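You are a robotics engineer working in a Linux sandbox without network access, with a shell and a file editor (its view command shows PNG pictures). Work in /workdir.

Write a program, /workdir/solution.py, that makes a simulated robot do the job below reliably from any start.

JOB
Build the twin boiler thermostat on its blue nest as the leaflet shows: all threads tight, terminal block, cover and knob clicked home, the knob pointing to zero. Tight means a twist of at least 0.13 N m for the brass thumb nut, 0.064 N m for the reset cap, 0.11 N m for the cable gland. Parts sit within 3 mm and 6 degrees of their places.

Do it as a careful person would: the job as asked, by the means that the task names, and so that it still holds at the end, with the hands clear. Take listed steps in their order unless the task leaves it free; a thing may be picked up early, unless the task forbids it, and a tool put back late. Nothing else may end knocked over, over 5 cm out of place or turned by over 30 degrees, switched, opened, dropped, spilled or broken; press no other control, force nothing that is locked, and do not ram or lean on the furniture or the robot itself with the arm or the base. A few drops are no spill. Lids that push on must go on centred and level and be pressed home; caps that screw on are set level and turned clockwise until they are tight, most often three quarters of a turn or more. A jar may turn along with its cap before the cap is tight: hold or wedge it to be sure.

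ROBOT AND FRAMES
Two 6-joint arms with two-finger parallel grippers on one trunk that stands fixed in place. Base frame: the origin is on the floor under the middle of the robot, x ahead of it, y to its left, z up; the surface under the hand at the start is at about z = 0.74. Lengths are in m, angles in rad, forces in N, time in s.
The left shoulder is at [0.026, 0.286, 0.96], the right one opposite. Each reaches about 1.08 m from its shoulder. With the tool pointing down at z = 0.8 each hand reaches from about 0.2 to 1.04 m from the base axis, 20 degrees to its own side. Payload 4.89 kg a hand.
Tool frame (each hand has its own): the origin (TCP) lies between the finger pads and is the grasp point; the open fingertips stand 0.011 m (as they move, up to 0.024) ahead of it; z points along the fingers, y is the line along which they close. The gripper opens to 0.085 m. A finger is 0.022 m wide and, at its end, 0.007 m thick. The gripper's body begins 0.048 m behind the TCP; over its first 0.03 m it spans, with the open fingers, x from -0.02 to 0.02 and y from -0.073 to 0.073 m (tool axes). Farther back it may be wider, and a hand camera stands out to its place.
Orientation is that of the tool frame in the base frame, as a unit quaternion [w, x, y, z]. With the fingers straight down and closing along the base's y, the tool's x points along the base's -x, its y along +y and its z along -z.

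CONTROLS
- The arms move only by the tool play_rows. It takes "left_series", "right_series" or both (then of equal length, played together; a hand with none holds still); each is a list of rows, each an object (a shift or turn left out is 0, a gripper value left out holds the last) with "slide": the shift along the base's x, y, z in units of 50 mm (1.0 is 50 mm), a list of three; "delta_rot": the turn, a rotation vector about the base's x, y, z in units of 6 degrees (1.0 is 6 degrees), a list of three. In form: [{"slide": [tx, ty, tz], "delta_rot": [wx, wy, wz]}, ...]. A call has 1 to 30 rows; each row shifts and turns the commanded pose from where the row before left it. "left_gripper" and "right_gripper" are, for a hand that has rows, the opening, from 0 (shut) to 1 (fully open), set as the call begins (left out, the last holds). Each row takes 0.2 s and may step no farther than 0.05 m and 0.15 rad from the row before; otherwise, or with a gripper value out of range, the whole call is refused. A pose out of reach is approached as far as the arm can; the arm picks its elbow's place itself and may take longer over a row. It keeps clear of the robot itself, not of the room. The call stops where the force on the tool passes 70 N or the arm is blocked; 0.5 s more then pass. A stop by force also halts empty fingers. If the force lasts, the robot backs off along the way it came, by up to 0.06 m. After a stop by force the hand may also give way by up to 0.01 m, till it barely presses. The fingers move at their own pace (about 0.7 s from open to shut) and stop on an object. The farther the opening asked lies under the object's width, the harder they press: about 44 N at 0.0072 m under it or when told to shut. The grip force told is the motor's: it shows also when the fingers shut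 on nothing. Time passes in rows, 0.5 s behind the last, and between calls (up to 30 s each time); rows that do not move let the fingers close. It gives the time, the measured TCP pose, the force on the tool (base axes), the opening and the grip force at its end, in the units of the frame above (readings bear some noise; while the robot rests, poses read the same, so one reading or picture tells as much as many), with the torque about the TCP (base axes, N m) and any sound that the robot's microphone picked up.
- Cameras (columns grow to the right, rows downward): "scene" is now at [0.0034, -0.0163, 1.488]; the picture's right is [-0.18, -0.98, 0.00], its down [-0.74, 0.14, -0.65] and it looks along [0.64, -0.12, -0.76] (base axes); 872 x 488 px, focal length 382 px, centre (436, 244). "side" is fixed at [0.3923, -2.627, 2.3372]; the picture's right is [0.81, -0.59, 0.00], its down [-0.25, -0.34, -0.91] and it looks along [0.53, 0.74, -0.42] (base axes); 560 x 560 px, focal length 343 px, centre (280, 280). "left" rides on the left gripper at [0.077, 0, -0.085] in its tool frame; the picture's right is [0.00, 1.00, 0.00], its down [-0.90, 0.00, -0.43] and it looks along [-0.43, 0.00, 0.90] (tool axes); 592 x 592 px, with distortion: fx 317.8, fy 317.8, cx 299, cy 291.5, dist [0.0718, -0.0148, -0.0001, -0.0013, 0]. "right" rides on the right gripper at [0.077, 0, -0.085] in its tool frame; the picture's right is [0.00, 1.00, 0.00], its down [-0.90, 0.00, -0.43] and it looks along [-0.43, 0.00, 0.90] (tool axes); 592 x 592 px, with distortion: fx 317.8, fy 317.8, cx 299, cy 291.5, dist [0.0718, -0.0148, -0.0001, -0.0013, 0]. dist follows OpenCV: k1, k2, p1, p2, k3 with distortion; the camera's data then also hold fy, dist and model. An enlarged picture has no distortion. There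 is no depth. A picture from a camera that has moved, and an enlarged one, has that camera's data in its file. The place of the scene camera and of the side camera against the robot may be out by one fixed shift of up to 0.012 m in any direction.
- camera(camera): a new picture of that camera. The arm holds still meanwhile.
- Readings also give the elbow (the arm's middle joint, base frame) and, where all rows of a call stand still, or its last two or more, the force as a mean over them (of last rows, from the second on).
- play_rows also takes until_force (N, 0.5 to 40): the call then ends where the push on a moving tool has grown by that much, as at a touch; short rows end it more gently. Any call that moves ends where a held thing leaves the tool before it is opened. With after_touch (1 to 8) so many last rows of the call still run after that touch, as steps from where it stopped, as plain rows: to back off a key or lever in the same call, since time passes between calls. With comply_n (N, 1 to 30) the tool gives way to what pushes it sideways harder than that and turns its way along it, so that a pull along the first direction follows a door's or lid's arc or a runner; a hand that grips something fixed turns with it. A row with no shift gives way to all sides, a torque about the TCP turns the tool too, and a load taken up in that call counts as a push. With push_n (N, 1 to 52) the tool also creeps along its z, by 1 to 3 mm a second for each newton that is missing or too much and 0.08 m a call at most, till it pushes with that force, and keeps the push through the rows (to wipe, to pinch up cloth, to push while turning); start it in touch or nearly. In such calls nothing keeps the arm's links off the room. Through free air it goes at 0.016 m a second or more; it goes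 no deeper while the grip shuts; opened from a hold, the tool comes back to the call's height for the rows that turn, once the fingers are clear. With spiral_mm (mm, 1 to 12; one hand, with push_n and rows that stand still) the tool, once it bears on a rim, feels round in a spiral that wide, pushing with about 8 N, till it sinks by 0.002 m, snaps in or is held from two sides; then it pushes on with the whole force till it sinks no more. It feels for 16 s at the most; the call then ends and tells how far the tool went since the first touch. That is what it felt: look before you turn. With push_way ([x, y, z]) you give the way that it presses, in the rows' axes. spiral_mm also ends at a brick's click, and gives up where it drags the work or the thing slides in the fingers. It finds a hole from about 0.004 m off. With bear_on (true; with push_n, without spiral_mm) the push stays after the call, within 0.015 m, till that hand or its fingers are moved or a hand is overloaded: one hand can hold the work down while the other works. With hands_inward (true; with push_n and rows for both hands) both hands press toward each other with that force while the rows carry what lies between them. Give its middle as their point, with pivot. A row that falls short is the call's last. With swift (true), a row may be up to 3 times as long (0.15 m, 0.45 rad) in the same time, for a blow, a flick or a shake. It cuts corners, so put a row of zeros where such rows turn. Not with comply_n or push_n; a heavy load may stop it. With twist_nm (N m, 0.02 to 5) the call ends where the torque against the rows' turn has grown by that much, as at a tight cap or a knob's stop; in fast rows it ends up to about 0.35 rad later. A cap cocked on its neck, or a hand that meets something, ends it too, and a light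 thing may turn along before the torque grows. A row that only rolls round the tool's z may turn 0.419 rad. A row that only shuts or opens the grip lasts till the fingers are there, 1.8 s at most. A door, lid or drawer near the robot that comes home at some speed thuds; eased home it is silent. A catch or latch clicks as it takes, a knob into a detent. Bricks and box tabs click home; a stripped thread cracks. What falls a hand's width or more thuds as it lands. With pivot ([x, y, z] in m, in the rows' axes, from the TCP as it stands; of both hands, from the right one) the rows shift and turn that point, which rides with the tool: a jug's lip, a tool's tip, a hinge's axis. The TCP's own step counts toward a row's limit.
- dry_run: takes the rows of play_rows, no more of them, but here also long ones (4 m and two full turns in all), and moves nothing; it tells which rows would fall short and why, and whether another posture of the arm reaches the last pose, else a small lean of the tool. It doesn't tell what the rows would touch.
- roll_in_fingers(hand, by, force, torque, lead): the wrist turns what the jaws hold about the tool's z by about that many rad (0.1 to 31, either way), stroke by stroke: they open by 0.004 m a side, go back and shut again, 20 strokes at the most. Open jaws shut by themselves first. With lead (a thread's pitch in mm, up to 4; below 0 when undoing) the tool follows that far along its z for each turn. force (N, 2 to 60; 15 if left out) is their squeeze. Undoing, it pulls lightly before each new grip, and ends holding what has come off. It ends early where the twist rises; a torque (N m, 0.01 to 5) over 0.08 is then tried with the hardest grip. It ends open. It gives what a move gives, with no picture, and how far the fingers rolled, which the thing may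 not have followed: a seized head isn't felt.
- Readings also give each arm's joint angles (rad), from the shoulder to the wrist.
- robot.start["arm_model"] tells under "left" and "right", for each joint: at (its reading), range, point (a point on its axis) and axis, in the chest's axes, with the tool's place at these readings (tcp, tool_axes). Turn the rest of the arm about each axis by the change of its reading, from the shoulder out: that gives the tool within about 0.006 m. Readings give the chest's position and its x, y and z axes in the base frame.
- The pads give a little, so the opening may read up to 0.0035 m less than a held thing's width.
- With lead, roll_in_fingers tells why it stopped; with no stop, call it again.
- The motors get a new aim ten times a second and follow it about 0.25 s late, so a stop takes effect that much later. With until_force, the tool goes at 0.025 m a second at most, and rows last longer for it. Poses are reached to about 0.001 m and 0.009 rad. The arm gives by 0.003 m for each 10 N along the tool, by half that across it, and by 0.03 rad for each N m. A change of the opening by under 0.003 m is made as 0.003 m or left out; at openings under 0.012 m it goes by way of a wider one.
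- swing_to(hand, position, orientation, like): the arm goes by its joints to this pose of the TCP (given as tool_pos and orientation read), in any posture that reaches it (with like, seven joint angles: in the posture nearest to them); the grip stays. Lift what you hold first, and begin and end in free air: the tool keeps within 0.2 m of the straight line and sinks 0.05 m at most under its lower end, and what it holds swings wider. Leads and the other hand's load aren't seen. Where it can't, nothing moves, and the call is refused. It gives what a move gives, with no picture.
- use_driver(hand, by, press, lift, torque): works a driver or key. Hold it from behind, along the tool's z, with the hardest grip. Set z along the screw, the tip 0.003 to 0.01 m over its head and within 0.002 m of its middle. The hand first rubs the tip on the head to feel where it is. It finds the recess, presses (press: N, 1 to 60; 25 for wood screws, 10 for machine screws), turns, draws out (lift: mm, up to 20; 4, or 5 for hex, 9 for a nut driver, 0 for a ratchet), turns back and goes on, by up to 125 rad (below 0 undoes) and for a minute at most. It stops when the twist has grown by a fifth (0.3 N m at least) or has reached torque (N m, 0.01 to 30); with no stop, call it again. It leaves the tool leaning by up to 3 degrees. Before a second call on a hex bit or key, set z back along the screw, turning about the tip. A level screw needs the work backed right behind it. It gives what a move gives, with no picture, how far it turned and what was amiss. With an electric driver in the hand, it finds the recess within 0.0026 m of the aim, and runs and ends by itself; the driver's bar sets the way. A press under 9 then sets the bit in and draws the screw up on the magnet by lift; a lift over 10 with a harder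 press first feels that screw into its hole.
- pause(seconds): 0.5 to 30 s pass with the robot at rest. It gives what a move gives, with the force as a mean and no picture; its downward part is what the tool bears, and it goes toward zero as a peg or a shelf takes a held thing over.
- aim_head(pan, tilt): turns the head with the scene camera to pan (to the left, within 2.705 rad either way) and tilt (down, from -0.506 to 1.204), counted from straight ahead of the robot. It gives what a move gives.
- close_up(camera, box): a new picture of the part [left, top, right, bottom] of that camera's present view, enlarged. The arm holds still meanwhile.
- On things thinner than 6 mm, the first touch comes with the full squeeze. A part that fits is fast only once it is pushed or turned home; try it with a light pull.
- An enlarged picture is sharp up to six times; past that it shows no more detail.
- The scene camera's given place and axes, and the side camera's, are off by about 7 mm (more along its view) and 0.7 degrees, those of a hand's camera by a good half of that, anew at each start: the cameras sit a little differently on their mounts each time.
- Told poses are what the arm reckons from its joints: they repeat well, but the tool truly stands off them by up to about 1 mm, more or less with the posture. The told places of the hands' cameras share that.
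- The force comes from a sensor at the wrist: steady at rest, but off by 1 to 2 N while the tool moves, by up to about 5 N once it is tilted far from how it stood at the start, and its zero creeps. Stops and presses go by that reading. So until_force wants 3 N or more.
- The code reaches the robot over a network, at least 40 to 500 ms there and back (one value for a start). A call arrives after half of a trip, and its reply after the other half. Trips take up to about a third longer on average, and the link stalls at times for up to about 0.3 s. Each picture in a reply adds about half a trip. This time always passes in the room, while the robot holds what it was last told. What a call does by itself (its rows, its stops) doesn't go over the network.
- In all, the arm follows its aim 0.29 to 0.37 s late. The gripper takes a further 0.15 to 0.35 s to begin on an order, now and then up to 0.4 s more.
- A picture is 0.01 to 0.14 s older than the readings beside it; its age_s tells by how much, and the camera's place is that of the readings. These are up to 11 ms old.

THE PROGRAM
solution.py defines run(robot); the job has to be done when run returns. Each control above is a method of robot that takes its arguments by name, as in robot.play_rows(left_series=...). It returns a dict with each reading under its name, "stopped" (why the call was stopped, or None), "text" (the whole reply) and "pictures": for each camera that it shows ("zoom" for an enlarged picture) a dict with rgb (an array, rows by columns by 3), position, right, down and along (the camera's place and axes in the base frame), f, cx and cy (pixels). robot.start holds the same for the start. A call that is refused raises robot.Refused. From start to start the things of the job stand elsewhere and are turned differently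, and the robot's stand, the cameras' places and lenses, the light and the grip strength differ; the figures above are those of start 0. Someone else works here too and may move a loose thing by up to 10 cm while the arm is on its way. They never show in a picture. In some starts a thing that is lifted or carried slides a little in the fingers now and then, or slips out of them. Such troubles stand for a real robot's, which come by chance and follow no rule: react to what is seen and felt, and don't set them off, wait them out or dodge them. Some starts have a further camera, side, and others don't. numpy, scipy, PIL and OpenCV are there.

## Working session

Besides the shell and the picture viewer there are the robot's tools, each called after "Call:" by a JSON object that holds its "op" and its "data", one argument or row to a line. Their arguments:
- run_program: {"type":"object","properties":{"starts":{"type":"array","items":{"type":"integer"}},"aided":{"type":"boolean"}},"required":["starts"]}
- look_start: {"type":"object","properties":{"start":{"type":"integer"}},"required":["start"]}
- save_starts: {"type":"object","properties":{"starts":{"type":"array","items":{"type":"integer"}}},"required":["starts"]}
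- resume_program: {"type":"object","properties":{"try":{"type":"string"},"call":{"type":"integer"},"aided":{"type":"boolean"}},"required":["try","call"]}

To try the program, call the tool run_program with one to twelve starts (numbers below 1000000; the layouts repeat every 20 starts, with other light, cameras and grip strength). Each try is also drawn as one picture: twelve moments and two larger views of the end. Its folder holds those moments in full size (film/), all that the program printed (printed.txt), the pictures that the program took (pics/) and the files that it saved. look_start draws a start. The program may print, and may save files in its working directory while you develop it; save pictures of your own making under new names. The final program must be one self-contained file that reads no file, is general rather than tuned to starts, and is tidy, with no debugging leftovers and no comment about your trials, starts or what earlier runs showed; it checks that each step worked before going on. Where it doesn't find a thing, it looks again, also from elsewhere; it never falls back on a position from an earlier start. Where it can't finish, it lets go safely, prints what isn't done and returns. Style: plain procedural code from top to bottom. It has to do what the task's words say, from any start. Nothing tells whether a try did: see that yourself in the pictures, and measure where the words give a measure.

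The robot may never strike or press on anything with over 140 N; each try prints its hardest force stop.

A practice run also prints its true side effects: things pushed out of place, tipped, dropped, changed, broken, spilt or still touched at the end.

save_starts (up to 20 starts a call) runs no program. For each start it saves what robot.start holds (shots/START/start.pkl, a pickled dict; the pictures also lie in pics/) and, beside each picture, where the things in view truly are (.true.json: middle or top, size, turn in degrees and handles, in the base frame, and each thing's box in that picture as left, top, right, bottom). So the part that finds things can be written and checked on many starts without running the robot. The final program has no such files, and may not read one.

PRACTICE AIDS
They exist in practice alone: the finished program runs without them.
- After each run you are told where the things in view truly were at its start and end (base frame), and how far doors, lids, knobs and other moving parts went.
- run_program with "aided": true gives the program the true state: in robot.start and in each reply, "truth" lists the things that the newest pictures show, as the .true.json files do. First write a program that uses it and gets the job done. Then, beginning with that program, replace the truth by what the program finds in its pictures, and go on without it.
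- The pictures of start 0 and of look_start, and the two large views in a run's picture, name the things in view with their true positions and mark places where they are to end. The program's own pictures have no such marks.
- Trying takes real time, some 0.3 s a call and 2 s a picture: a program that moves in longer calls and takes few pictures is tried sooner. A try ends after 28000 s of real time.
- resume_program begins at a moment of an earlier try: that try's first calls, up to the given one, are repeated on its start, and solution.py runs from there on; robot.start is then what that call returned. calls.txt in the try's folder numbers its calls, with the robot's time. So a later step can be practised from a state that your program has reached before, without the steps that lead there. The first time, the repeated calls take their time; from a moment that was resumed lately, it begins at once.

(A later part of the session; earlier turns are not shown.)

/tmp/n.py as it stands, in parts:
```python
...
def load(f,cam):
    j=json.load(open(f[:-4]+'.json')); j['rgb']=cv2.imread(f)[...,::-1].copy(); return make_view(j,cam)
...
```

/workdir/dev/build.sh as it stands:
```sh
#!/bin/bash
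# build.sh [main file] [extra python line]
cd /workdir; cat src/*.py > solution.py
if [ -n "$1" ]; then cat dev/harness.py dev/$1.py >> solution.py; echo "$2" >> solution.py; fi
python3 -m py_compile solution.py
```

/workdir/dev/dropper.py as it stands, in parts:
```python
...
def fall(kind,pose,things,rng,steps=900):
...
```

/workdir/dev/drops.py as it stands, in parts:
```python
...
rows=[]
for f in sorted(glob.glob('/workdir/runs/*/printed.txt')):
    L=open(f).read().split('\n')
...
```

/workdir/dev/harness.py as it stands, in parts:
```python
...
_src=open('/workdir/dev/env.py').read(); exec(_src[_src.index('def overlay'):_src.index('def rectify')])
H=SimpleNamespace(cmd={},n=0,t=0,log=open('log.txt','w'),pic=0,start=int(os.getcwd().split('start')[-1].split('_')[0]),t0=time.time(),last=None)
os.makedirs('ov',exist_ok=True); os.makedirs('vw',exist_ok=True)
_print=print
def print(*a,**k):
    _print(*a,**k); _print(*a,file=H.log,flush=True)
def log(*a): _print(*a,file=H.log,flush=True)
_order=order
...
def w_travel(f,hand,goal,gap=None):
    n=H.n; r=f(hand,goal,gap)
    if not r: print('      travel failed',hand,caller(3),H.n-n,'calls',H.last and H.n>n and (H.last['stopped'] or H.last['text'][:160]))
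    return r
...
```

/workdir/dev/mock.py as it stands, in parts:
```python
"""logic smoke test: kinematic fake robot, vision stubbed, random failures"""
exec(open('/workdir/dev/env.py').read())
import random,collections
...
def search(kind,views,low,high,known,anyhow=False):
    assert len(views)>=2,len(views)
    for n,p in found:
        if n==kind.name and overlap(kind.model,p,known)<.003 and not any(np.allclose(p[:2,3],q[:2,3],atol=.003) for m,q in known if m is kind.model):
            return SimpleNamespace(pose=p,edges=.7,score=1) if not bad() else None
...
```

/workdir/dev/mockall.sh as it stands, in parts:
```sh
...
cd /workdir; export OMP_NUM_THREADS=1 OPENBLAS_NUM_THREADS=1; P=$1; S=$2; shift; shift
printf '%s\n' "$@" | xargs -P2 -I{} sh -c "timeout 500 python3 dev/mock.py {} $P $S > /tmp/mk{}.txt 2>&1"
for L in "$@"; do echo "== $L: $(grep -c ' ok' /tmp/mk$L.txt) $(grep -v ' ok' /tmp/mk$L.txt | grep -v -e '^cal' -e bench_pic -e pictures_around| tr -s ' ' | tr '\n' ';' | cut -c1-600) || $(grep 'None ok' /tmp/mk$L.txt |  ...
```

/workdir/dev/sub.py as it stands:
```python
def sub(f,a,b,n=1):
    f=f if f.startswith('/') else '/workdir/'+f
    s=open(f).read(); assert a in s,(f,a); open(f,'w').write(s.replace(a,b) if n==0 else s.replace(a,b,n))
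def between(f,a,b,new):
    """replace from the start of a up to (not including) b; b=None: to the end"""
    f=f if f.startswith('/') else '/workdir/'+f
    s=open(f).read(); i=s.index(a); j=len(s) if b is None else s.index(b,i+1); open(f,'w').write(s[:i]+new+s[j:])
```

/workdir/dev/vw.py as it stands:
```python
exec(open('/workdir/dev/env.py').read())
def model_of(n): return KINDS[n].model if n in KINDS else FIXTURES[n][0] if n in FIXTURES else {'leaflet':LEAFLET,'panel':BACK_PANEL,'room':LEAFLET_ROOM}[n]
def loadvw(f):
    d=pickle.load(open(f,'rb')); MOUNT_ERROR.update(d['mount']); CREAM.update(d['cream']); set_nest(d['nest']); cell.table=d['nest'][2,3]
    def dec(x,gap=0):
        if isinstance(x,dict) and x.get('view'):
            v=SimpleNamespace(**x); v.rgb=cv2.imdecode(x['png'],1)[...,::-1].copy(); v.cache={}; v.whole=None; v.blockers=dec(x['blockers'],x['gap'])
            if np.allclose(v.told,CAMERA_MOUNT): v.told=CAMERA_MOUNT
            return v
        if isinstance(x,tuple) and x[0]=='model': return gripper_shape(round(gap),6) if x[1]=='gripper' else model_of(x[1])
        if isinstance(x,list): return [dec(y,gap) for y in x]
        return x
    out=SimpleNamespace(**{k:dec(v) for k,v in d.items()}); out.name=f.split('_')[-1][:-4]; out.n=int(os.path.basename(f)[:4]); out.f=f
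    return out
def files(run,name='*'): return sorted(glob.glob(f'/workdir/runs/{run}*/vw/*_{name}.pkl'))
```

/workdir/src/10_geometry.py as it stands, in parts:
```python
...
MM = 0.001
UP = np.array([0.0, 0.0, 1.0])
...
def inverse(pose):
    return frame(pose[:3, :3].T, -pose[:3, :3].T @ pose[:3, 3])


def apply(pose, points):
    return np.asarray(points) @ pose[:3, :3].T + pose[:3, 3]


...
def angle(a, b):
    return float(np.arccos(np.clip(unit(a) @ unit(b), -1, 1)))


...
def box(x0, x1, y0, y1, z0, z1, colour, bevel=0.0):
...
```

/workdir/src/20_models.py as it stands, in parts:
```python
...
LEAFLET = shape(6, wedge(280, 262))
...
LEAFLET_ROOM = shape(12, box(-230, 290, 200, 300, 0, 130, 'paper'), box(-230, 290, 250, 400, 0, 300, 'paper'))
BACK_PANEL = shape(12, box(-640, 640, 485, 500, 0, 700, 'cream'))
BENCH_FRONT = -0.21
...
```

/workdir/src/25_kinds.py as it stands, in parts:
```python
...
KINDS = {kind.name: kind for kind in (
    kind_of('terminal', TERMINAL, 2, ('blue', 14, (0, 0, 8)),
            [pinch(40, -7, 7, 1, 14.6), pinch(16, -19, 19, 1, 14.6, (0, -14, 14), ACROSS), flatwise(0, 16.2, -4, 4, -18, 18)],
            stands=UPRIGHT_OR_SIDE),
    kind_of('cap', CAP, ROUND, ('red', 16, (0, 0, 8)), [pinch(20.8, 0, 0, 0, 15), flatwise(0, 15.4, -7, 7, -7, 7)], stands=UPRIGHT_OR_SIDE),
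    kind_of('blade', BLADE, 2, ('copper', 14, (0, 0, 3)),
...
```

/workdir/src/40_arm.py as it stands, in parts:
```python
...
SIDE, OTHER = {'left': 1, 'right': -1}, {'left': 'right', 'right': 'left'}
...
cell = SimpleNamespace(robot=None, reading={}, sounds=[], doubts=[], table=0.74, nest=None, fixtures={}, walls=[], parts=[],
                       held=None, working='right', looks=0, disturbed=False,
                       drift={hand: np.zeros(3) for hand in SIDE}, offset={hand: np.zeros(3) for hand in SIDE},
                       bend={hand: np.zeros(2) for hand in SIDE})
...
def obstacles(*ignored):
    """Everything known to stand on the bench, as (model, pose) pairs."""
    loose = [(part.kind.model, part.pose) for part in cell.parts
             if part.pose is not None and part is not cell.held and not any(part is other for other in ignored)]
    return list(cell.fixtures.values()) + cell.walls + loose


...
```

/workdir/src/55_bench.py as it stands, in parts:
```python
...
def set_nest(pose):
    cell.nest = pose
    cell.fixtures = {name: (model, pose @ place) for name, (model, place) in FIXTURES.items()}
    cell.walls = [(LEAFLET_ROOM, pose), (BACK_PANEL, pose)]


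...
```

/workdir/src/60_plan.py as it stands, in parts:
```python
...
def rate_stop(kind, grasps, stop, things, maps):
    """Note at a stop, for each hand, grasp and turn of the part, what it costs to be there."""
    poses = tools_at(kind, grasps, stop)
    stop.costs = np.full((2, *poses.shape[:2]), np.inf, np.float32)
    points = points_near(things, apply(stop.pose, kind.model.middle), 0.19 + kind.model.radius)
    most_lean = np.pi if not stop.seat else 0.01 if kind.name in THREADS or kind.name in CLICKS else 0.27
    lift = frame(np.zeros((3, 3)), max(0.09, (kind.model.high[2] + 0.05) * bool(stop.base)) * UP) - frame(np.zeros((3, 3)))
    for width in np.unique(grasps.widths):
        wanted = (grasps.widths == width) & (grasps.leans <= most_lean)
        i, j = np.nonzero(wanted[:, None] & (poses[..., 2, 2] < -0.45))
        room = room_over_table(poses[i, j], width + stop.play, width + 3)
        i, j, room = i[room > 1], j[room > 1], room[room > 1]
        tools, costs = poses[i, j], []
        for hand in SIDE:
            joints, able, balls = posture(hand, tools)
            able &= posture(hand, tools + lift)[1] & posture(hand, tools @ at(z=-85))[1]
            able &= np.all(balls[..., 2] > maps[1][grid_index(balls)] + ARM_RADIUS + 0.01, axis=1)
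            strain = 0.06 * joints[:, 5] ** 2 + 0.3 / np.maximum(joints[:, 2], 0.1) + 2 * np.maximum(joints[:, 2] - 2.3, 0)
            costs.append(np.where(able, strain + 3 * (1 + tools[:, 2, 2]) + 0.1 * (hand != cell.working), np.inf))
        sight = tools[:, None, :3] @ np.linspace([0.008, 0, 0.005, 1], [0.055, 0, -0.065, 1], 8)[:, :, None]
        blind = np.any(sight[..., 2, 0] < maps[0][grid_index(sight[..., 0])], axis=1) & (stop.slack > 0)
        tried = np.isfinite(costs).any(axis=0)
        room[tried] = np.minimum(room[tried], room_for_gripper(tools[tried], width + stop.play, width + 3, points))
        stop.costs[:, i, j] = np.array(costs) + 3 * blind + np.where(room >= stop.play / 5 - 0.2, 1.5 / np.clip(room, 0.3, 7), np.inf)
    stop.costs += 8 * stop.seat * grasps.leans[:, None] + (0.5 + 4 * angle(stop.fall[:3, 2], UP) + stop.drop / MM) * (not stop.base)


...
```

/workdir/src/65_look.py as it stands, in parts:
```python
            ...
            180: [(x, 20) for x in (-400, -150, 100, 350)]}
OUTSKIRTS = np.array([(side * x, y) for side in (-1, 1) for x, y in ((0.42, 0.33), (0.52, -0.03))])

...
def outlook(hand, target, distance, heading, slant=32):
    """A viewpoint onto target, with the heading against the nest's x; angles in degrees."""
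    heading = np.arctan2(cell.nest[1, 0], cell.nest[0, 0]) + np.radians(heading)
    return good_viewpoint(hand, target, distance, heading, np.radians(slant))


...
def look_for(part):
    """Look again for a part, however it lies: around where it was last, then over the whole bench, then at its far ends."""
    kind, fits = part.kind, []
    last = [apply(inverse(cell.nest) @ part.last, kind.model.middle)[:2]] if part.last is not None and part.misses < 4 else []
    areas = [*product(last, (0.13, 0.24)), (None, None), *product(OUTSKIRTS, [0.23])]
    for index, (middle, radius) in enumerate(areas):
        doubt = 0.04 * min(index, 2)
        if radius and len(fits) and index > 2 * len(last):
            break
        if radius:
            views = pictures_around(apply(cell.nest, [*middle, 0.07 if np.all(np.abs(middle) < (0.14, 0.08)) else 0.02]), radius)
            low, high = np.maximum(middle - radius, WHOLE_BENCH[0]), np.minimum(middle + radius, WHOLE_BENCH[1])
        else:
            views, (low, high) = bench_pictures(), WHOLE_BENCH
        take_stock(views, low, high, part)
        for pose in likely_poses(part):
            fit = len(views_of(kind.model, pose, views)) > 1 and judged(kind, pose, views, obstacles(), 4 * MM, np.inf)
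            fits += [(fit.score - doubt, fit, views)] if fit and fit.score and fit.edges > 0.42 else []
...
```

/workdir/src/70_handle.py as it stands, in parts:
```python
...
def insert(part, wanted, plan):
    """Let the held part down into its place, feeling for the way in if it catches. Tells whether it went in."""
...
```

View /workdir/runs/026_start92/film.png

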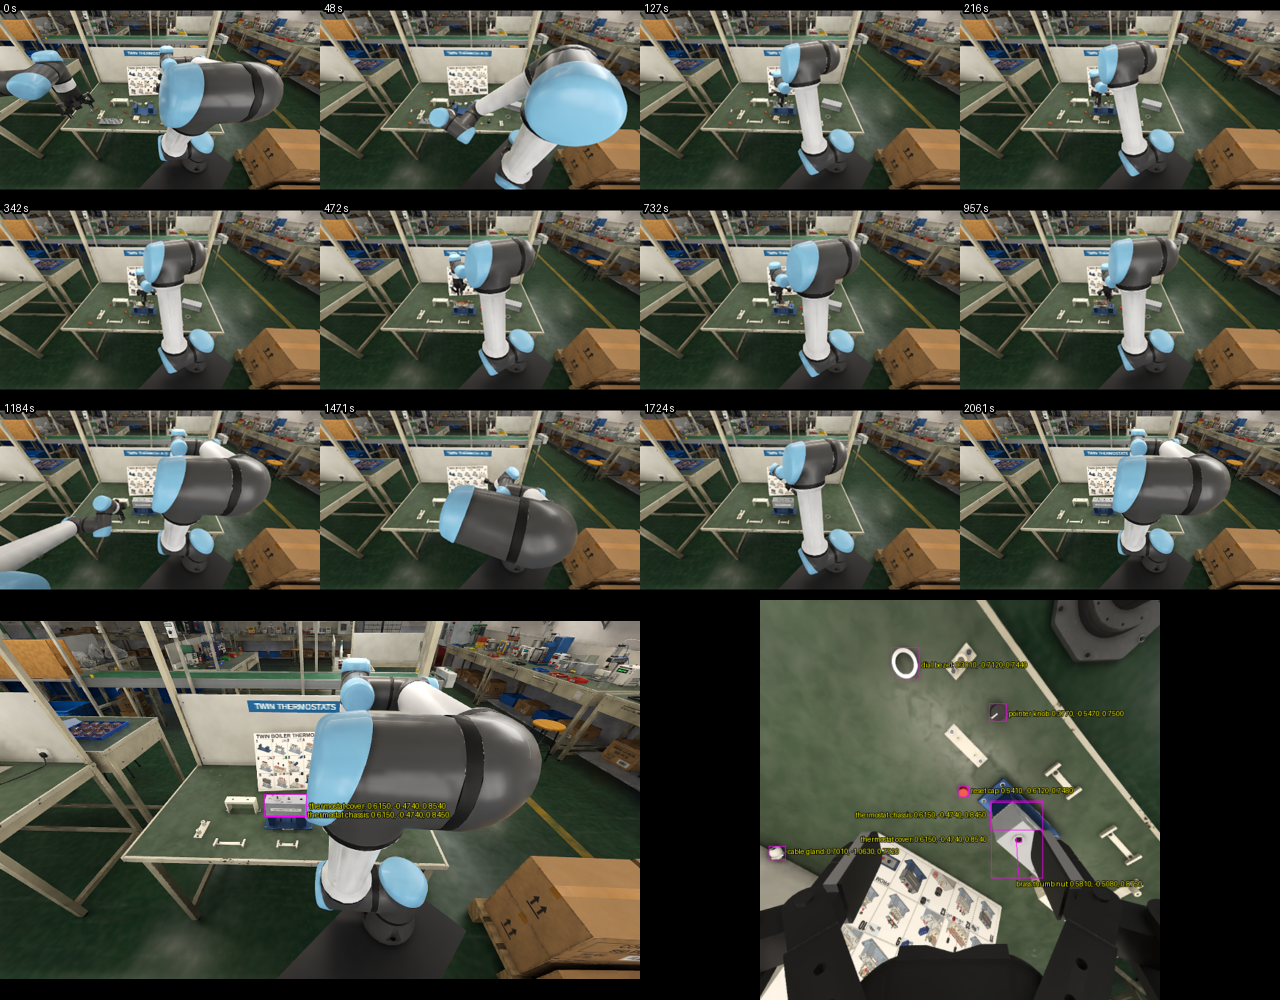

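```bash
cd /workdir && python - <<'EOF'
import sys; sys.path.insert(0,'/workdir/dev')
from sub import sub
sub('src/65_look.py','''    areas = [*product(last, (0.13, 0.24)), (None, None), *product(OUTSKIRTS, [0.23])]
    for index, (middle, radius) in enumerate(areas):
        doubt = 0.04 * min(index, 2)
        if radius and len(fits) and index > 2 * len(last):
            break
''','''    for index, (middle, radius) in enumerate([*product(last, (0.13, 0.24)), (None, None), *product(OUTSKIRTS, [0.23])]):
        doubt = 0.04 * min(index, 2)
''')
sub('src/65_look.py',"(0.52, -0.03)","(0.46, -0.03)")
sub('src/60_plan.py','''    stop.costs += 8 * stop.seat * grasps.leans[:, None] + (0.5 + 4 * angle(stop.fall[:3, 2], UP) + stop.drop / MM) * (not stop.base)
''','''    inland = apply(inverse(cell.nest) @ stop.pose, kind.model.middle)[1] - BENCH_FRONT
    hazard = 0.5 + 4 * angle(stop.fall[:3, 2], UP) + stop.drop / MM + 15 * max(0.22 - inland, 0) * (not stop.slack)
    stop.costs += 8 * stop.seat * grasps.leans[:, None] + hazard * (not stop.base)
''')
sub('src/20_models.py',"box(-640, 640, 485, 500, 0, 700","box(-640, 640, 487, 500, 0, 700")
sub('dev/mock.py',"    assert len(views)>=2,len(views)\n","    if len(views)<2: print('   FEW VIEWS',len(views),low,high)\n")
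EOF
cat > dev/outs.py <<'EOF'
exec(open('/workdir/dev/vw.py').read())
for f in sorted(glob.glob('/workdir/runs/026_*/vw/00*_stock.pkl'))+sorted(glob.glob('/workdir/runs/024_*/vw/00*_stock.pkl')):
    raw=pickle.load(open(f,'rb')); set_nest(raw['nest']); cell.walls=[(LEAFLET,raw['leaflet']),(BACK_PANEL,cell.nest)]; cell.parts=[]
    print(f.split('/')[-3],raw['nest'][:2,3].round(2),[[int(any(outlook(h,apply(cell.nest,[*m,.02]),.19+.9*.23,hd+k,32+12*((hd+k)//90%2)) is not None for h in SIDE)) for hd in (0,90,180,270)] for k in (37,) for m in OUTSKIRTS])
for k in ('gland','bezel','cover'):
    for a in (False,True): print(k,a,search(KINDS[k],[],np.array([.2,.1]),np.array([.6,.48]),obstacles(),a))
EOF
export OMP_NUM_THREADS=1 OPENBLAS_NUM_THREADS=1; python dev/outs.py 2>&1 | tail -30; grep -n "CHECKPOINT" runs/026_start92/log.txt | tail -2
```

```text
026_start87 [ 0.62 -0.05] [[1, 1, 0, 0], [1, 1, 1, 1], [1, 1, 0, 0], [1, 1, 1, 1]]
026_start88 [0.62 0.05] [[1, 1, 0, 0], [1, 1, 1, 1], [1, 1, 0, 0], [1, 1, 1, 1]]
026_start89 [ 0.72 -0.1 ] [[1, 1, 0, 0], [1, 1, 1, 1], [1, 1, 0, 0], [1, 1, 1, 1]]
026_start90 [ 0.67 -0.05] [[1, 1, 0, 0], [1, 1, 1, 1], [1, 1, 0, 0], [1, 1, 1, 1]]
026_start91 [ 0.72 -0.05] [[1, 1, 0, 0], [1, 1, 1, 1], [1, 1, 0, 0], [1, 1, 1, 1]]
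026_start91 [ 0.72 -0.05] [[1, 1, 0, 0], [1, 1, 1, 1], [1, 1, 0, 0], [1, 1, 1, 1]]
026_start91 [ 0.72 -0.05] [[1, 1, 0, 0], [1, 1, 1, 1], [1, 1, 0, 0], [1, 1, 1, 1]]
026_start92 [ 0.61 -0.47] [[0, 1, 0, 0], [1, 1, 1, 0], [1, 1, 1, 0], [1, 1, 1, 1]]
026_start93 [0.62 0.  ] [[1, 1, 0, 0], [1, 1, 1, 1], [1, 1, 0, 0], [1, 1, 1, 1]]
026_start94 [ 0.72 -0.05] [[1, 1, 0, 0], [1, 1, 1, 1], [1, 1, 0, 0], [1, 1, 1, 1]]
026_start94 [ 0.72 -0.05] [[1, 1, 0, 0], [1, 1, 1, 1], [1, 1, 0, 0], [1, 1, 1, 1]]
024_start79 [ 0.72 -0.  ] [[1, 1, 0, 0], [1, 1, 1, 1], [1, 1, 0, 0], [1, 1, 1, 1]]
024_start80 [ 0.67 -0.1 ] [[1, 1, 0, 0], [1, 1, 1, 1], [1, 1, 0, 0], [1, 1, 1, 1]]
024_start81 [ 0.62 -0.05] [[1, 1, 0, 0], [1, 1, 1, 1], [1, 1, 0, 0], [1, 1, 1, 1]]
024_start82 [ 0.67 -0.05] [[1, 1, 0, 0], [1, 1, 1, 1], [1, 1, 0, 0], [1, 1, 1, 1]]
024_start83 [ 0.62 -0.05] [[1, 1, 0, 0], [1, 1, 1, 1], [1, 1, 0, 0], [1, 1, 1, 1]]
024_start84 [ 0.72 -0.05] [[1, 1, 0, 0], [1, 1, 1, 1], [1, 1, 0, 0], [1, 1, 1, 1]]
024_start85 [0.62 0.05] [[1, 1, 0, 0], [1, 1, 1, 1], [1, 1, 0, 0], [1, 1, 1, 1]]
024_start86 [0.62 0.05] [[1, 1, 0, 0], [1, 1, 1, 1], [1, 1, 0, 0], [1, 1, 1, 1]]
gland False None
gland True None
bezel False None
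bezel True None
cover False None
cover True None
1298:CHECKPOINT call 636 t 1071.30
1336:CHECKPOINT call 655 t 1100.50
```

```bash
cd /workdir && dev/build.sh none 'H.limit=1750'
```

```text
(no output)
```

Call:
{"op": "resume_program", "data": {
  "try": "026_start92",
  "call": 670
}}

```text
start 92: the program ran to its end; ended at 1902 s after 306 calls; force stops 0; side effects: none; picture: runs/027_start92/film.png
truly, at the start (base frame, m): thermostat chassis middle [0.713, -0.194, 0.782], turned 48.0 degrees; bulb sensor middle [0.949, -0.148, 0.751], turned -154.0 degrees; ceramic switch deck middle [0.951, -0.334, 0.755], turned 126.0 degrees; push pin middle [0.643, -0.344, 0.75], turned 104.0 degrees; copper contact blade middle [0.73, -0.344, 0.744], turned -165.0 degrees; return spring middle [0.48, -0.454, 0.747], turned -94.0 degrees; bulb sensor middle [1.082, -0.357, 0.751], turned -27.0 degrees; ceramic switch deck middle [0.6, -0.372, 0.755], turned -48.0 degrees; copper contact blade middle [0.819, -0.059, 0.744], turned -154.0 degrees; return spring middle [0.576, -0.728, 0.747], turned 62.0 degrees; spindle bridge middle [0.78, -0.485, 0.758], turned 20.0 degrees; dial bezel middle [0.301, -0.712, 0.744], turned -122.0 degrees; terminal block middle [0.504, -0.68, 0.748], turned -135.0 degrees; brass thumb nut middle [0.402, -0.487, 0.745], turned 89.0 degrees; brass thumb nut middle [0.666, -0.606, 0.745], turned -54.0 degrees; thermostat cover middle [0.359, -0.84, 0.769], turned 23.0 degrees
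truly, at the end (base frame, m): thermostat chassis middle [0.615, -0.474, 0.845], turned -135.0 degrees; bulb sensor middle [0.64, -0.448, 0.791], turned 166.0 degrees; push pin middle [0.641, -0.448, 0.84], turned -166.0 degrees; copper contact blade middle [0.607, -0.483, 0.855], turned -135.0 degrees; bulb sensor middle [0.606, -0.482, 0.791], turned 180.0 degrees; ceramic switch deck middle [0.641, -0.449, 0.847], turned -135.0 degrees; copper contact blade middle [0.641, -0.449, 0.855], turned -135.0 degrees; spindle bridge middle [0.624, -0.466, 0.885], turned -135.0 degrees; dial bezel middle [0.301, -0.712, 0.744], turned -122.0 degrees; terminal block middle [0.565, -0.524, 0.824], turned 45.0 degrees; thermostat cover middle [0.615, -0.474, 0.854], turned -135.0 degrees; pointer knob middle [0.377, -0.547, 0.75], turned 128.0 degrees; reset cap middle [0.541, -0.612, 0.748], turned 110.0 degrees; cable gland middle [0.689, -1.054, 0.752], turned 93.0 degrees
search gland 1s None
      search gland anyhow 3s None
      search gland 2s None
      search gland anyhow 5s None
    [746 t1354 r1390] -> False
    [746 t1354 r1390] LOOK FOR gland False 
      search gland 3s None
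      search gland anyhow 8s None
      search gland 1s None
      search gland anyhow 2s None
      search gland 1s None
      search gland anyhow 3s None
      search gland 2s e0.39 c0.84 [355. 478.   9.] up[ 0.98 -0.06  0.2 ]
      search gland anyhow 3s None
    [814 t1513 r1545] -> [355. 478.   9.] up[ 0.98 -0.06  0.2 ]
  [814 t1513 r1545] NO PLAN gland [355. 478.   9.] up[ 0.98 -0.06  0.2 ] 0s
    [814 t1513 r1545] LOOK FOR gland [355. 478.   9.] up[ 0.98 -0.06  0.2 ] 
    [820 t1538 r1563] -> [356. 478.  11.] up[ 0.92 -0.39 -0.  ]
  [820 t1538 r1563] NO PLAN gland [356. 478.  11.] up[ 0.92 -0.39 -0.  ] 0s
  [820 t1538 r1568] PUSH gland [356. 478.  11.] up[ 0.92 -0.39 -0.  ] ('right', array([ 0.45, -0.45, -0.77]), array([30.,  0.,  0.]))
    [824 t1557 r1584] LOOK FOR gland [386. 478.  11.] up[ 0.92 -0.39 -0.  ] 
      search gland 1s e0.47 c0.91 [369. 477.  11.] up[ 0.95 -0.17  0.26]
      search gland anyhow 3s None
    [828 t1564 r1594] -> [369. 477.  11.] up[ 0.95 -0.17  0.26]
  [828 t1564 r1595] NO PLAN gland [369. 477.  11.] up[ 0.95 -0.17  0.26] 0s
  [828 t1564 r1599] PUSH gland [369. 477.  11.] up[ 0.95 -0.17  0.26] ('right', array([ 0.59, -0.25, -0.77]), array([11.,  5.,  0.]))
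    [832 t1583 r1613] LOOK FOR gland [381. 482.  11.] up[ 0.95 -0.17  0.26] 
      search gland 4s None
      search gland anyhow 8s None
      search gland 1s None
      search gland anyhow 2s None
      search gland 1s None
      search gland anyhow 2s None
      search gland 1s e0.44 c0.81 [372. 477.   8.] up[0.86 0.05 0.5 ]
      search gland anyhow 3s None
    [892 t1726 r1763] -> [372. 477.   8.] up[0.86 0.05 0.5 ]
  [892 t1726 r1763] NO PLAN gland [372. 477.   8.] up[0.86 0.05 0.5 ] 0s
  [892 t1726 r1768] PUSH gland [372. 477.   8.] up[0.86 0.05 0.5 ] ('right', array([ 0.76, -0.31, -0.57]), array([  0., -48.,   0.]))
    [895 t1750 r1785] LOOK FOR gland [372. 477.   8.] up[0.86 0.05 0.5 ] 
      search gland 3s None
      search gland anyhow 9s None
      search gland 1s None
      search gland anyhow 3s None
      search gland 1s None
      search gland anyhow 4s None
      search gland 1s e0.63 c0.95 [359. 463.  11.] up[ 0.98  0.17 -0.05]
    [961 t1902 r1938] -> [359. 463.  11.] up[0.99 0.17 0.  ]
ABORT time guard
[961 t1902 r1938] end rss 249
```

```bash
cd /workdir && python - <<'EOF'
import sys; sys.path.insert(0,'/workdir/dev')
from sub import sub
sub('dev/harness.py',"    _print(*a,**k); _print(*a,file=H.log,flush=True)\n","    _print(*a,file=H.log,flush=True); _print(*a,file=H.notes,flush=True)\n    if str(a[0]).startswith(('The ','Not','ABORT','EXCEPTION')): _print(*a,**k)\n")
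sub('dev/harness.py',"log=open('log.txt','w'),","log=open('log.txt','w'),notes=open('notes.txt','w'),")
sub('dev/harness.py',"H.last['text'][:160]","H.last['text'][:160].replace('\\n',' ')")
EOF
sed -i "s#runs/\*/printed.txt'))#runs/*/log.txt'))#; s#L=open(f).read().split('\\\\n')#L=[l for l in open(f).read().split('\\\\n') if '[' in l[:6] or 'PRACTICE' in l]#" dev/drops.py; python dev/drops.py | head -1; cp -r src keep/src028; dev/build.sh none 'H.chaos={s:.25 for s in range(97,103)}; H.limit=3400'
```

```text
109 drops 41 practice
```

Call:
{"op": "run_program", "data": {
  "starts": [95,96,97,98,99,100,101,102]
}}

```text
start 95: the program ran to its end; ended at 1386 s after 752 calls; force stops 0; side effects: none; picture: runs/028_start95/film.png
truly, at the start (base frame, m): thermostat chassis middle [0.602, 0.328, 0.78], turned -101.0 degrees; bulb sensor middle [0.69, 0.138, 0.751], turned -159.0 degrees; ceramic switch deck middle [0.595, 0.181, 0.755], turned 169.0 degrees; push pin middle [0.809, 0.418, 0.75], turned -169.0 degrees; copper contact blade middle [0.896, 0.209, 0.744], turned -142.0 degrees; return spring middle [0.959, 0.08, 0.747], turned 22.0 degrees; bulb sensor middle [0.871, 0.072, 0.751], turned 179.0 degrees; ceramic switch deck middle [0.746, 0.332, 0.755], turned 173.0 degrees; push pin middle [0.713, 0.408, 0.75], turned 29.0 degrees; copper contact blade middle [0.933, 0.391, 0.744], turned 122.0 degrees; return spring middle [0.959, 0.041, 0.747], turned 45.0 degrees; spindle bridge middle [0.767, -0.086, 0.762], turned 114.0 degrees; dial bezel middle [0.641, -0.155, 0.744], turned 110.0 degrees; terminal block middle [0.719, -0.237, 0.748], turned 75.0 degrees; brass thumb nut middle [0.596, -0.307, 0.745], turned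 99.0 degrees; brass thumb nut middle [0.666, 0.009, 0.745], turned -40.0 degrees
truly, at the end (base frame, m): thermostat chassis middle [0.77, 0.1, 0.845], turned -90.0 degrees; bulb sensor middle [0.77, 0.136, 0.791], turned -104.0 degrees; ceramic switch deck middle [0.771, 0.088, 0.847], turned -90.0 degrees; push pin middle [0.77, 0.136, 0.84], turned 131.0 degrees; copper contact blade middle [0.771, 0.088, 0.855], turned -89.0 degrees; bulb sensor middle [0.771, 0.088, 0.791], turned -75.0 degrees; ceramic switch deck middle [0.77, 0.136, 0.847], turned -89.0 degrees; push pin middle [0.77, 0.088, 0.84], turned -76.0 degrees; copper contact blade middle [0.771, 0.136, 0.855], turned 91.0 degrees; return spring middle [0.77, 0.119, 0.859], turned 47.0 degrees; spindle bridge middle [0.77, 0.113, 0.885], turned -90.0 degrees; dial bezel middle [0.77, 0.137, 0.891], turned 96.0 degrees; brass thumb nut middle [0.77, 0.052, 0.875], turned -144.0 degrees; thermostat cover middle [0.77, 0.1, 0.854], turned -90.0 degrees; pointer knob middle [0.77, 0.137, 0.901], turned -90.0 degrees; reset cap middle [0.77, 0.088, 0.895], turned -1.0 degrees
The thermostat is built.

start 96: the program ran to its end; ended at 1674 s after 799 calls; force stops 0; side effects: none; picture: runs/028_start96/film.png
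truly, at the start (base frame, m): thermostat chassis middle [0.645, 0.135, 0.783], turned -90.0 degrees; bulb sensor middle [0.758, 0.353, 0.751], turned -36.0 degrees; ceramic switch deck middle [0.645, 0.354, 0.755], turned -59.0 degrees; push pin middle [0.776, 0.262, 0.75], turned -161.0 degrees; copper contact blade middle [0.729, 0.354, 0.744], turned -42.0 degrees; return spring middle [0.669, -0.508, 0.747], turned -115.0 degrees; bulb sensor middle [0.872, -0.08, 0.751], turned -164.0 degrees; ceramic switch deck middle [0.783, 0.076, 0.755], turned -94.0 degrees; push pin middle [0.832, 0.289, 0.75], turned 107.0 degrees; copper contact blade middle [0.949, 0.254, 0.744], turned 23.0 degrees; return spring middle [0.931, -0.184, 0.747], turned 126.0 degrees; spindle bridge middle [0.691, -0.107, 0.763], turned 104.0 degrees; dial bezel middle [0.704, -0.567, 0.744], turned 0.0 degrees; terminal block middle [0.933, -0.384, 0.748], turned -88.0 degrees; brass thumb nut middle [0.891, -0.537, 0.745], turned -151.0 degrees; brass thumb nut middle [0.889, -0.201, 0.745], turned 53.0 degrees
truly, at the end (base frame, m): thermostat chassis middle [0.77, -0.1, 0.845], turned -90.0 degrees; bulb sensor middle [0.77, -0.064, 0.791], turned -29.0 degrees; ceramic switch deck middle [0.77, -0.064, 0.847], turned -90.0 degrees; push pin middle [0.77, -0.112, 0.84], turned 107.0 degrees; copper contact blade middle [0.77, -0.111, 0.855], turned -90.0 degrees; bulb sensor middle [0.77, -0.112, 0.791], turned 76.0 degrees; ceramic switch deck middle [0.77, -0.112, 0.847], turned -91.0 degrees; push pin middle [0.769, -0.064, 0.84], turned 17.0 degrees; copper contact blade middle [0.769, -0.064, 0.855], turned -90.0 degrees; return spring middle [0.769, -0.127, 0.859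], turned -174.0 degrees; spindle bridge middle [0.77, -0.088, 0.885], turned -90.0 degrees; dial bezel middle [0.769, -0.064, 0.891], turned 59.0 degrees; thermostat cover middle [0.77, -0.1, 0.854], turned -90.0 degrees; pointer knob middle [0.77, -0.064, 0.901], turned -90.0 degrees; reset cap middle [0.77, -0.112, 0.895], turned 90.0 degrees; cable gland middle [0.77, -0.164, 0.898], turned -51.0 degrees
The thermostat is built.

start 97: the program ran to its end; ended at 1032 s after 425 calls; force stops 0; side effects: none; picture: runs/028_start97/film.png
truly, at the start (base frame, m): thermostat chassis middle [0.718, 0.158, 0.781], turned 51.0 degrees; bulb sensor middle [0.854, 0.143, 0.751], turned 58.0 degrees; ceramic switch deck middle [0.583, 0.311, 0.755], turned -40.0 degrees; push pin middle [0.573, 0.399, 0.75], turned 31.0 degrees; copper contact blade middle [0.672, 0.28, 0.744], turned -153.0 degrees; return spring middle [0.637, -0.081, 0.747], turned 115.0 degrees; bulb sensor middle [0.794, 0.354, 0.751], turned -19.0 degrees; ceramic switch deck middle [0.953, 0.29, 0.755], turned -42.0 degrees; push pin middle [0.603, 0.419, 0.75], turned 59.0 degrees; copper contact blade middle [0.74, 0.255, 0.745], turned -20.0 degrees; return spring middle [0.646, 0.042, 0.747], turned -119.0 degrees; spindle bridge middle [0.87, -0.006, 0.758], turned -70.0 degrees; dial bezel middle [0.848, -0.49, 0.744], turned 148.0 degrees; terminal block middle [0.643, -0.46, 0.748], turned 125.0 degrees; brass thumb nut middle [0.657, -0.155, 0.745], turned 47.0 degrees; brass thumb nut middle [0.742, 0.124, 0.746], turned -124.0 degrees
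truly, at the end (base frame, m): thermostat chassis middle [0.72, -0.05, 0.845], turned -90.0 degrees; bulb sensor middle [1.03, 0.225, 0.751], turned 124.0 degrees; ceramic switch deck middle [0.583, 0.311, 0.755], turned -40.0 degrees; push pin middle [0.573, 0.399, 0.75], turned 31.0 degrees; copper contact blade middle [0.672, 0.28, 0.744], turned -153.0 degrees; return spring middle [0.637, -0.081, 0.747], turned 115.0 degrees; bulb sensor middle [0.72, -0.015, 0.791], turned -113.0 degrees; ceramic switch deck middle [0.953, 0.29, 0.755], turned -42.0 degrees; push pin middle [0.603, 0.419, 0.75], turned 59.0 degrees; copper contact blade middle [0.74, 0.255, 0.744], turned -20.0 degrees; return spring middle [0.646, 0.042, 0.747], turned -119.0 degrees; spindle bridge middle [0.751, -0.43, 0.758], turned 0.0 degrees; dial bezel middle [0.848, -0.49, 0.744], turned 148.0 degrees; terminal block middle [0.643, -0.46, 0.748], turned 125.0 degrees; brass thumb nut middle [0.657, -0.155, 0.745], turned 47.0 degrees; brass thumb nut middle [0.85, 0.41, 0.745], turned -109.0 degrees
Not done: sensor, deck, deck, pin, pin, blade, blade, spring, spring, terminal, bridge, nut, nut, cover, gland, cap, bezel, knob

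start 98: the program ran to its end; ended at 884 s after 395 calls; force stops 0; side effects: none; picture: runs/028_start98/film.png
truly, at the start (base frame, m): thermostat chassis middle [0.903, 0.379, 0.773], turned -150.0 degrees; bulb sensor middle [0.702, 0.479, 0.751], turned -26.0 degrees; ceramic switch deck middle [0.602, 0.45, 0.755], turned 132.0 degrees; push pin middle [0.616, 0.205, 0.75], turned -130.0 degrees; copper contact blade middle [0.844, 0.047, 0.744], turned 156.0 degrees; return spring middle [0.674, -0.419, 0.747], turned -152.0 degrees; bulb sensor middle [0.743, 0.255, 0.751], turned -48.0 degrees; ceramic switch deck middle [0.66, 0.145, 0.755], turned -78.0 degrees; push pin middle [0.658, 0.093, 0.75], turned -13.0 degrees; copper contact blade middle [0.867, 0.443, 0.744], turned -89.0 degrees; return spring middle [0.841, -0.037, 0.747], turned 135.0 degrees; spindle bridge middle [0.566, 0.012, 0.767], turned -125.0 degrees; dial bezel middle [0.828, -0.48, 0.744], turned 21.0 degrees; terminal block middle [0.832, -0.121, 0.748], turned -172.0 degrees; brass thumb nut middle [0.844, -0.415, 0.745], turned -137.0 degrees; brass thumb nut middle [0.644, -0.23, 0.745], turned 15.0 degrees
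truly, at the end (base frame, m): thermostat chassis middle [0.72, 0.0, 0.845], turned -90.0 degrees; bulb sensor middle [0.721, 0.036, 0.791], turned 75.0 degrees; ceramic switch deck middle [0.721, 0.036, 0.847], turned -90.0 degrees; push pin middle [0.72, -0.012, 0.84], turned 155.0 degrees; copper contact blade middle [0.721, 0.036, 0.855], turned 90.0 degrees; return spring middle [0.674, -0.419, 0.747], turned -152.0 degrees; bulb sensor middle [0.721, -0.012, 0.791], turned -76.0 degrees; ceramic switch deck middle [0.721, -0.013, 0.847], turned -90.0 degrees; push pin middle [0.721, 0.036, 0.84], turned -88.0 degrees; copper contact blade middle [0.84, 0.471, 0.744], turned -174.0 degrees; return spring middle [0.841, -0.037, 0.747], turned 135.0 degrees; spindle bridge middle [0.566, 0.012, 0.767], turned -125.0 degrees; dial bezel middle [0.828, -0.48, 0.744], turned 21.0 degrees; terminal block middle [0.832, -0.121, 0.748], turned -172.0 degrees; brass thumb nut middle [0.844, -0.415, 0.745], turned -137.0 degrees; brass thumb nut middle [0.644, -0.23, 0.745], turned 15.0 degrees
Not done: blade, spring, spring, terminal, bridge, nut, nut, cover, gland, cap, bezel, knob

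start 99: the program ran to its end; ended at 3315 s after 1462 calls; force stops 0; side effects: tw gland on the floor; picture: runs/028_start99/film.png
truly, at the start (base frame, m): thermostat chassis middle [0.628, 0.193, 0.78], turned 178.0 degrees; bulb sensor middle [0.724, 0.036, 0.759], turned 83.0 degrees; ceramic switch deck middle [0.572, 0.421, 0.755], turned 95.0 degrees; push pin middle [0.641, 0.079, 0.75], turned -144.0 degrees; copper contact blade middle [0.546, 0.107, 0.744], turned -110.0 degrees; return spring middle [0.635, -0.074, 0.747], turned -75.0 degrees; bulb sensor middle [0.898, 0.027, 0.751], turned -134.0 degrees; ceramic switch deck middle [0.937, 0.304, 0.755], turned -84.0 degrees; push pin middle [0.7, 0.278, 0.75], turned -161.0 degrees; copper contact blade middle [0.846, 0.43, 0.744], turned -82.0 degrees; return spring middle [0.715, -0.31, 0.747], turned 33.0 degrees; spindle bridge middle [0.556, -0.065, 0.765], turned 61.0 degrees; dial bezel middle [0.653, -0.129, 0.744], turned 13.0 degrees; terminal block middle [0.766, -0.165, 0.748], turned -62.0 degrees; brass thumb nut middle [0.771, -0.296, 0.745], turned 118.0 degrees; brass thumb nut middle [0.768, -0.377, 0.745], turned -103.0 degrees
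truly, at the end (base frame, m): thermostat chassis middle [0.72, 0.0, 0.845], turned -90.0 degrees; bulb sensor middle [0.72, 0.036, 0.791], turned -76.0 degrees; ceramic switch deck middle [0.72, -0.013, 0.847], turned -89.0 degrees; push pin middle [0.721, 0.035, 0.84], turned 142.0 degrees; copper contact blade middle [0.72, 0.035, 0.855], turned 91.0 degrees; bulb sensor middle [0.72, -0.013, 0.791], turned -105.0 degrees; ceramic switch deck middle [0.72, 0.035, 0.847], turned -90.0 degrees; push pin middle [0.721, -0.013, 0.84], turned 108.0 degrees; copper contact blade middle [0.721, -0.013, 0.855], turned 91.0 degrees; spindle bridge middle [0.72, 0.011, 0.885], turned -89.0 degrees; dial bezel middle [0.653, -0.129, 0.744], turned 13.0 degrees; thermostat cover middle [0.72, 0.0, 0.854], turned -90.0 degrees; pointer knob middle [0.828, -0.28, 0.75], turned 100.0 degrees; reset cap middle [0.63, -0.277, 0.748], turned -15.0 degrees
Not done: gland, cap, bezel, knob

start 100: the program ran to its end; ended at 3161 s after 1381 calls; force stops 0; side effects: none; picture: runs/028_start100/film.png
truly, at the start (base frame, m): thermostat chassis middle [0.559, 0.173, 0.78], turned -7.0 degrees; bulb sensor middle [0.8, -0.14, 0.751], turned -67.0 degrees; ceramic switch deck middle [0.513, 0.284, 0.755], turned 158.0 degrees; push pin middle [0.642, 0.251, 0.75], turned -19.0 degrees; copper contact blade middle [0.706, 0.134, 0.744], turned -132.0 degrees; return spring middle [0.593, -0.355, 0.747], turned 161.0 degrees; bulb sensor middle [0.809, 0.146, 0.751], turned 60.0 degrees; ceramic switch deck middle [0.82, -0.03, 0.755], turned -9.0 degrees; push pin middle [0.809, 0.221, 0.75], turned 91.0 degrees; copper contact blade middle [0.749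, 0.347, 0.744], turned -154.0 degrees; return spring middle [0.578, -0.326, 0.747], turned -27.0 degrees; spindle bridge middle [0.495, -0.019, 0.765], turned 89.0 degrees; dial bezel middle [0.693, -0.434, 0.744], turned -135.0 degrees; terminal block middle [0.786, -0.403, 0.748], turned 20.0 degrees; brass thumb nut middle [0.498, 0.045, 0.746], turned -123.0 degrees; brass thumb nut middle [0.545, -0.027, 0.745], turned 171.0 degrees
truly, at the end (base frame, m): thermostat chassis middle [0.67, -0.1, 0.845], turned -90.0 degrees; bulb sensor middle [0.671, -0.064, 0.791], turned 87.0 degrees; ceramic switch deck middle [0.671, -0.064, 0.847], turned -91.0 degrees; push pin middle [0.67, -0.064, 0.84], turned -49.0 degrees; copper contact blade middle [0.706, 0.134, 0.744], turned -132.0 degrees; return spring middle [0.593, -0.355, 0.747], turned 161.0 degrees; bulb sensor middle [0.67, -0.112, 0.791], turned -97.0 degrees; ceramic switch deck middle [0.671, -0.112, 0.847], turned -90.0 degrees; push pin middle [0.655, 0.349, 0.72], turned 176.0 degrees; copper contact blade middle [0.749, 0.347, 0.744], turned -154.0 degrees; return spring middle [0.578, -0.326, 0.747], turned -27.0 degrees; spindle bridge middle [0.495, -0.019, 0.765], turned 89.0 degrees; dial bezel middle [0.693, -0.434, 0.744], turned -135.0 degrees; terminal block middle [0.786, -0.403, 0.748], turned 20.0 degrees; brass thumb nut middle [0.498, 0.045, 0.746], turned -123.0 degrees; brass thumb nut middle [0.545, -0.027, 0.745], turned 171.0 degrees
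Not done: pin, blade, blade, spring, spring, terminal, bridge, nut, nut, cover, gland, cap, bezel, knob

start 101: the program ran to its end; ended at 3422 s after 1363 calls; force stops 0; side effects: tw gland on the floor; picture: runs/028_start101/film.png
truly, at the start (base frame, m): thermostat chassis middle [0.511, 0.02, 0.78], turned 151.0 degrees; bulb sensor middle [0.852, 0.282, 0.751], turned 7.0 degrees; ceramic switch deck middle [0.792, 0.454, 0.755], turned -79.0 degrees; push pin middle [0.757, 0.163, 0.75], turned 69.0 degrees; copper contact blade middle [0.45, 0.303, 0.744], turned 128.0 degrees; return spring middle [0.522, -0.459, 0.747], turned 74.0 degrees; bulb sensor middle [0.693, 0.007, 0.751], turned 57.0 degrees; ceramic switch deck middle [0.606, 0.213, 0.755], turned 150.0 degrees; push pin middle [0.779, 0.039, 0.75], turned 63.0 degrees; copper contact blade middle [0.636, 0.112, 0.744], turned -57.0 degrees; return spring middle [0.75, -0.25, 0.747], turned 152.0 degrees; spindle bridge middle [0.784, -0.154, 0.758], turned 87.0 degrees; dial bezel middle [0.641, -0.471, 0.744], turned 159.0 degrees; terminal block middle [0.476, -0.311, 0.748], turned 30.0 degrees; brass thumb nut middle [0.461, -0.103, 0.745], turned -136.0 degrees; brass thumb nut middle [0.549, -0.064, 0.745], turned -152.0 degrees
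truly, at the end (base frame, m): thermostat chassis middle [0.62, -0.05, 0.845], turned -90.0 degrees; bulb sensor middle [0.62, -0.062, 0.791], turned 161.0 degrees; ceramic switch deck middle [0.621, -0.014, 0.847], turned -90.0 degrees; push pin middle [0.621, -0.062, 0.84], turned -58.0 degrees; copper contact blade middle [0.621, -0.062, 0.855], turned 91.0 degrees; bulb sensor middle [0.62, -0.015, 0.791], turned 73.0 degrees; ceramic switch deck middle [0.621, -0.062, 0.847], turned -89.0 degrees; push pin middle [0.621, -0.015, 0.84], turned -11.0 degrees; copper contact blade middle [0.621, -0.014, 0.855], turned 89.0 degrees; return spring middle [0.621, -0.079, 0.859], turned -147.0 degrees; spindle bridge middle [0.62, -0.039, 0.885], turned -90.0 degrees; dial bezel middle [0.641, -0.471, 0.744], turned 159.0 degrees; brass thumb nut middle [0.62, -0.098, 0.875], turned -1.0 degrees; brass thumb nut middle [0.62, 0.022, 0.875], turned -105.0 degrees; thermostat cover middle [0.62, -0.05, 0.854], turned -90.0 degrees; pointer knob middle [0.521, -0.132, 0.75], turned -87.0 degrees
ABORT time guard

start 102: the program ran to its end; ended at 2665 s after 1255 calls; force stops 0; side effects: none; picture: runs/028_start102/film.png
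truly, at the start (base frame, m): thermostat chassis middle [0.545, 0.185, 0.783], turned -90.0 degrees; bulb sensor middle [0.761, 0.369, 0.751], turned 77.0 degrees; ceramic switch deck middle [0.776, 0.046, 0.755], turned 73.0 degrees; push pin middle [0.624, 0.128, 0.75], turned -178.0 degrees; copper contact blade middle [0.682, 0.206, 0.744], turned 71.0 degrees; return spring middle [0.854, 0.066, 0.747], turned -28.0 degrees; bulb sensor middle [0.841, 0.144, 0.751], turned -24.0 degrees; ceramic switch deck middle [0.694, 0.127, 0.755], turned 85.0 degrees; push pin middle [0.531, 0.334, 0.75], turned -50.0 degrees; copper contact blade middle [0.811, 0.205, 0.744], turned 5.0 degrees; return spring middle [0.663, -0.519, 0.747], turned -22.0 degrees; spindle bridge middle [0.557, -0.013, 0.768], turned -64.0 degrees; dial bezel middle [0.599, -0.426, 0.744], turned 70.0 degrees; terminal block middle [0.514, -0.241, 0.748], turned 17.0 degrees; brass thumb nut middle [0.492, -0.149, 0.745], turned -90.0 degrees; brass thumb nut middle [0.754, -0.21, 0.745], turned 85.0 degrees
truly, at the end (base frame, m): thermostat chassis middle [0.67, -0.05, 0.845], turned -90.0 degrees; bulb sensor middle [0.669, -0.062, 0.791], turned 165.0 degrees; ceramic switch deck middle [0.67, -0.015, 0.847], turned -89.0 degrees; push pin middle [0.669, -0.062, 0.84], turned 146.0 degrees; copper contact blade middle [0.669, -0.015, 0.855], turned 90.0 degrees; return spring middle [0.67, -0.03, 0.859], turned -17.0 degrees; bulb sensor middle [0.669, -0.015, 0.791], turned -133.0 degrees; ceramic switch deck middle [0.67, -0.062, 0.847], turned -91.0 degrees; push pin middle [0.669, -0.014, 0.84], turned -143.0 degrees; copper contact blade middle [0.669, -0.062, 0.855], turned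 -91.0 degrees; spindle bridge middle [0.67, -0.039, 0.885], turned -90.0 degrees; dial bezel middle [0.67, -0.015, 0.891], turned 100.0 degrees; thermostat cover middle [0.67, -0.05, 0.854], turned -90.0 degrees; pointer knob middle [0.67, -0.015, 0.901], turned -89.0 degrees; reset cap middle [0.67, -0.062, 0.895], turned 162.0 degrees; cable gland middle [0.67, -0.114, 0.898], turned 153.0 degrees
The thermostat is built.
```

```bash
cd /workdir; for s in 97 98; do echo "=== $s"; grep -v "^calib\|  search\|in hand" runs/028_start$s/notes.txt | cut -c1-170 | tail -48; done
```

```text
=== 97
      travel failed left travel 0 calls False
      travel failed left travel 0 calls False
      travel failed right bench_pictures 0 calls False
      travel failed left travel 0 calls False
      travel failed left travel 0 calls False
      travel failed right bench_pictures 0 calls False
      travel failed left travel 0 calls False
      travel failed left travel 0 calls False
      travel failed right bench_pictures 0 calls False
      travel failed left travel 0 calls False
      travel failed left travel 0 calls False
      travel failed right bench_pictures 0 calls False
      travel failed left pictures_around 0 calls False
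      travel failed left pictures_around 0 calls False
      travel failed left travel 0 calls False
      travel failed left travel 0 calls False
      travel failed right pictures_around 0 calls False
      travel failed left pictures_around 0 calls False
      travel failed left pictures_around 0 calls False
      travel failed left pictures_around 0 calls False
      travel failed left pictures_around 0 calls False
      travel failed left travel 0 calls False
      travel failed left travel 0 calls False
      travel failed right pictures_around 0 calls False
      travel failed left travel 0 calls False
      travel failed left travel 0 calls False
      travel failed right pictures_around 0 calls False
      travel failed left travel 0 calls False
      travel failed left travel 0 calls False
      travel failed right pictures_around 0 calls False
      travel failed left travel 0 calls False
      travel failed left travel 0 calls False
      travel failed right pictures_around 0 calls False
      travel failed left travel 0 calls False
      travel failed left travel 0 calls False
      travel failed right pictures_around 0 calls False
      travel failed left travel 0 calls False
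      travel failed left travel 0 calls False
      travel failed right pictures_around 0 calls False
      travel failed left travel 0 calls False
      travel failed left travel 0 calls False
      travel failed right pictures_around 0 calls False
      travel failed left pictures_around 0 calls False
      travel failed left pictures_around 0 calls False
    [425 t1032 r1401] -> False
      travel failed left run 0 calls False
Not done: sensor, deck, deck, pin, pin, blade, blade, spring, spring, terminal, bridge, nut, nut, cover, gland, cap, bezel, knob
[425 t1032 r1401] end rss 405
=== 98
      travel failed left travel 0 calls False
      travel failed right bench_pictures 0 calls False
      travel failed left travel 0 calls False
      travel failed left travel 0 calls False
      travel failed right bench_pictures 0 calls False
      travel failed left travel 0 calls False
      travel failed left travel 0 calls False
      travel failed right bench_pictures 0 calls False
      travel failed left travel 0 calls False
      travel failed left travel 0 calls False
      travel failed right bench_pictures 0 calls False
      travel failed left travel 0 calls False
      travel failed left travel 0 calls False
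      travel failed right bench_pictures 0 calls False
      travel failed left travel 0 calls False
      travel failed left travel 0 calls False
      travel failed right bench_pictures 0 calls False
      travel failed left travel 0 calls False
      travel failed left travel 0 calls False
      travel failed right bench_pictures 0 calls False
      travel failed left pictures_around 0 calls False
      travel failed left pictures_around 0 calls False
      travel failed left pictures_around 0 calls False
      travel failed left pictures_around 0 calls False
      travel failed left pictures_around 0 calls False
      travel failed left travel 0 calls False
      travel failed left travel 0 calls False
      travel failed right pictures_around 0 calls False
      travel failed left travel 0 calls False
      travel failed left travel 0 calls False
      travel failed right pictures_around 0 calls False
      travel failed left travel 0 calls False
      travel failed left travel 0 calls False
      travel failed right pictures_around 0 calls False
      travel failed left travel 0 calls False
      travel failed left travel 0 calls False
      travel failed right pictures_around 0 calls False
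      travel failed left travel 0 calls False
      travel failed left travel 0 calls False
      travel failed right pictures_around 0 calls False
      travel failed left travel 0 calls False
      travel failed left travel 0 calls False
      travel failed right pictures_around 0 calls False
      travel failed left pictures_around 0 calls False
    [395 t883 r1264] -> False
      travel failed left run 0 calls False
Not done: blade, spring, spring, terminal, bridge, nut, nut, cover, gland, cap, bezel, knob
[395 t883 r1265] end rss 259
```

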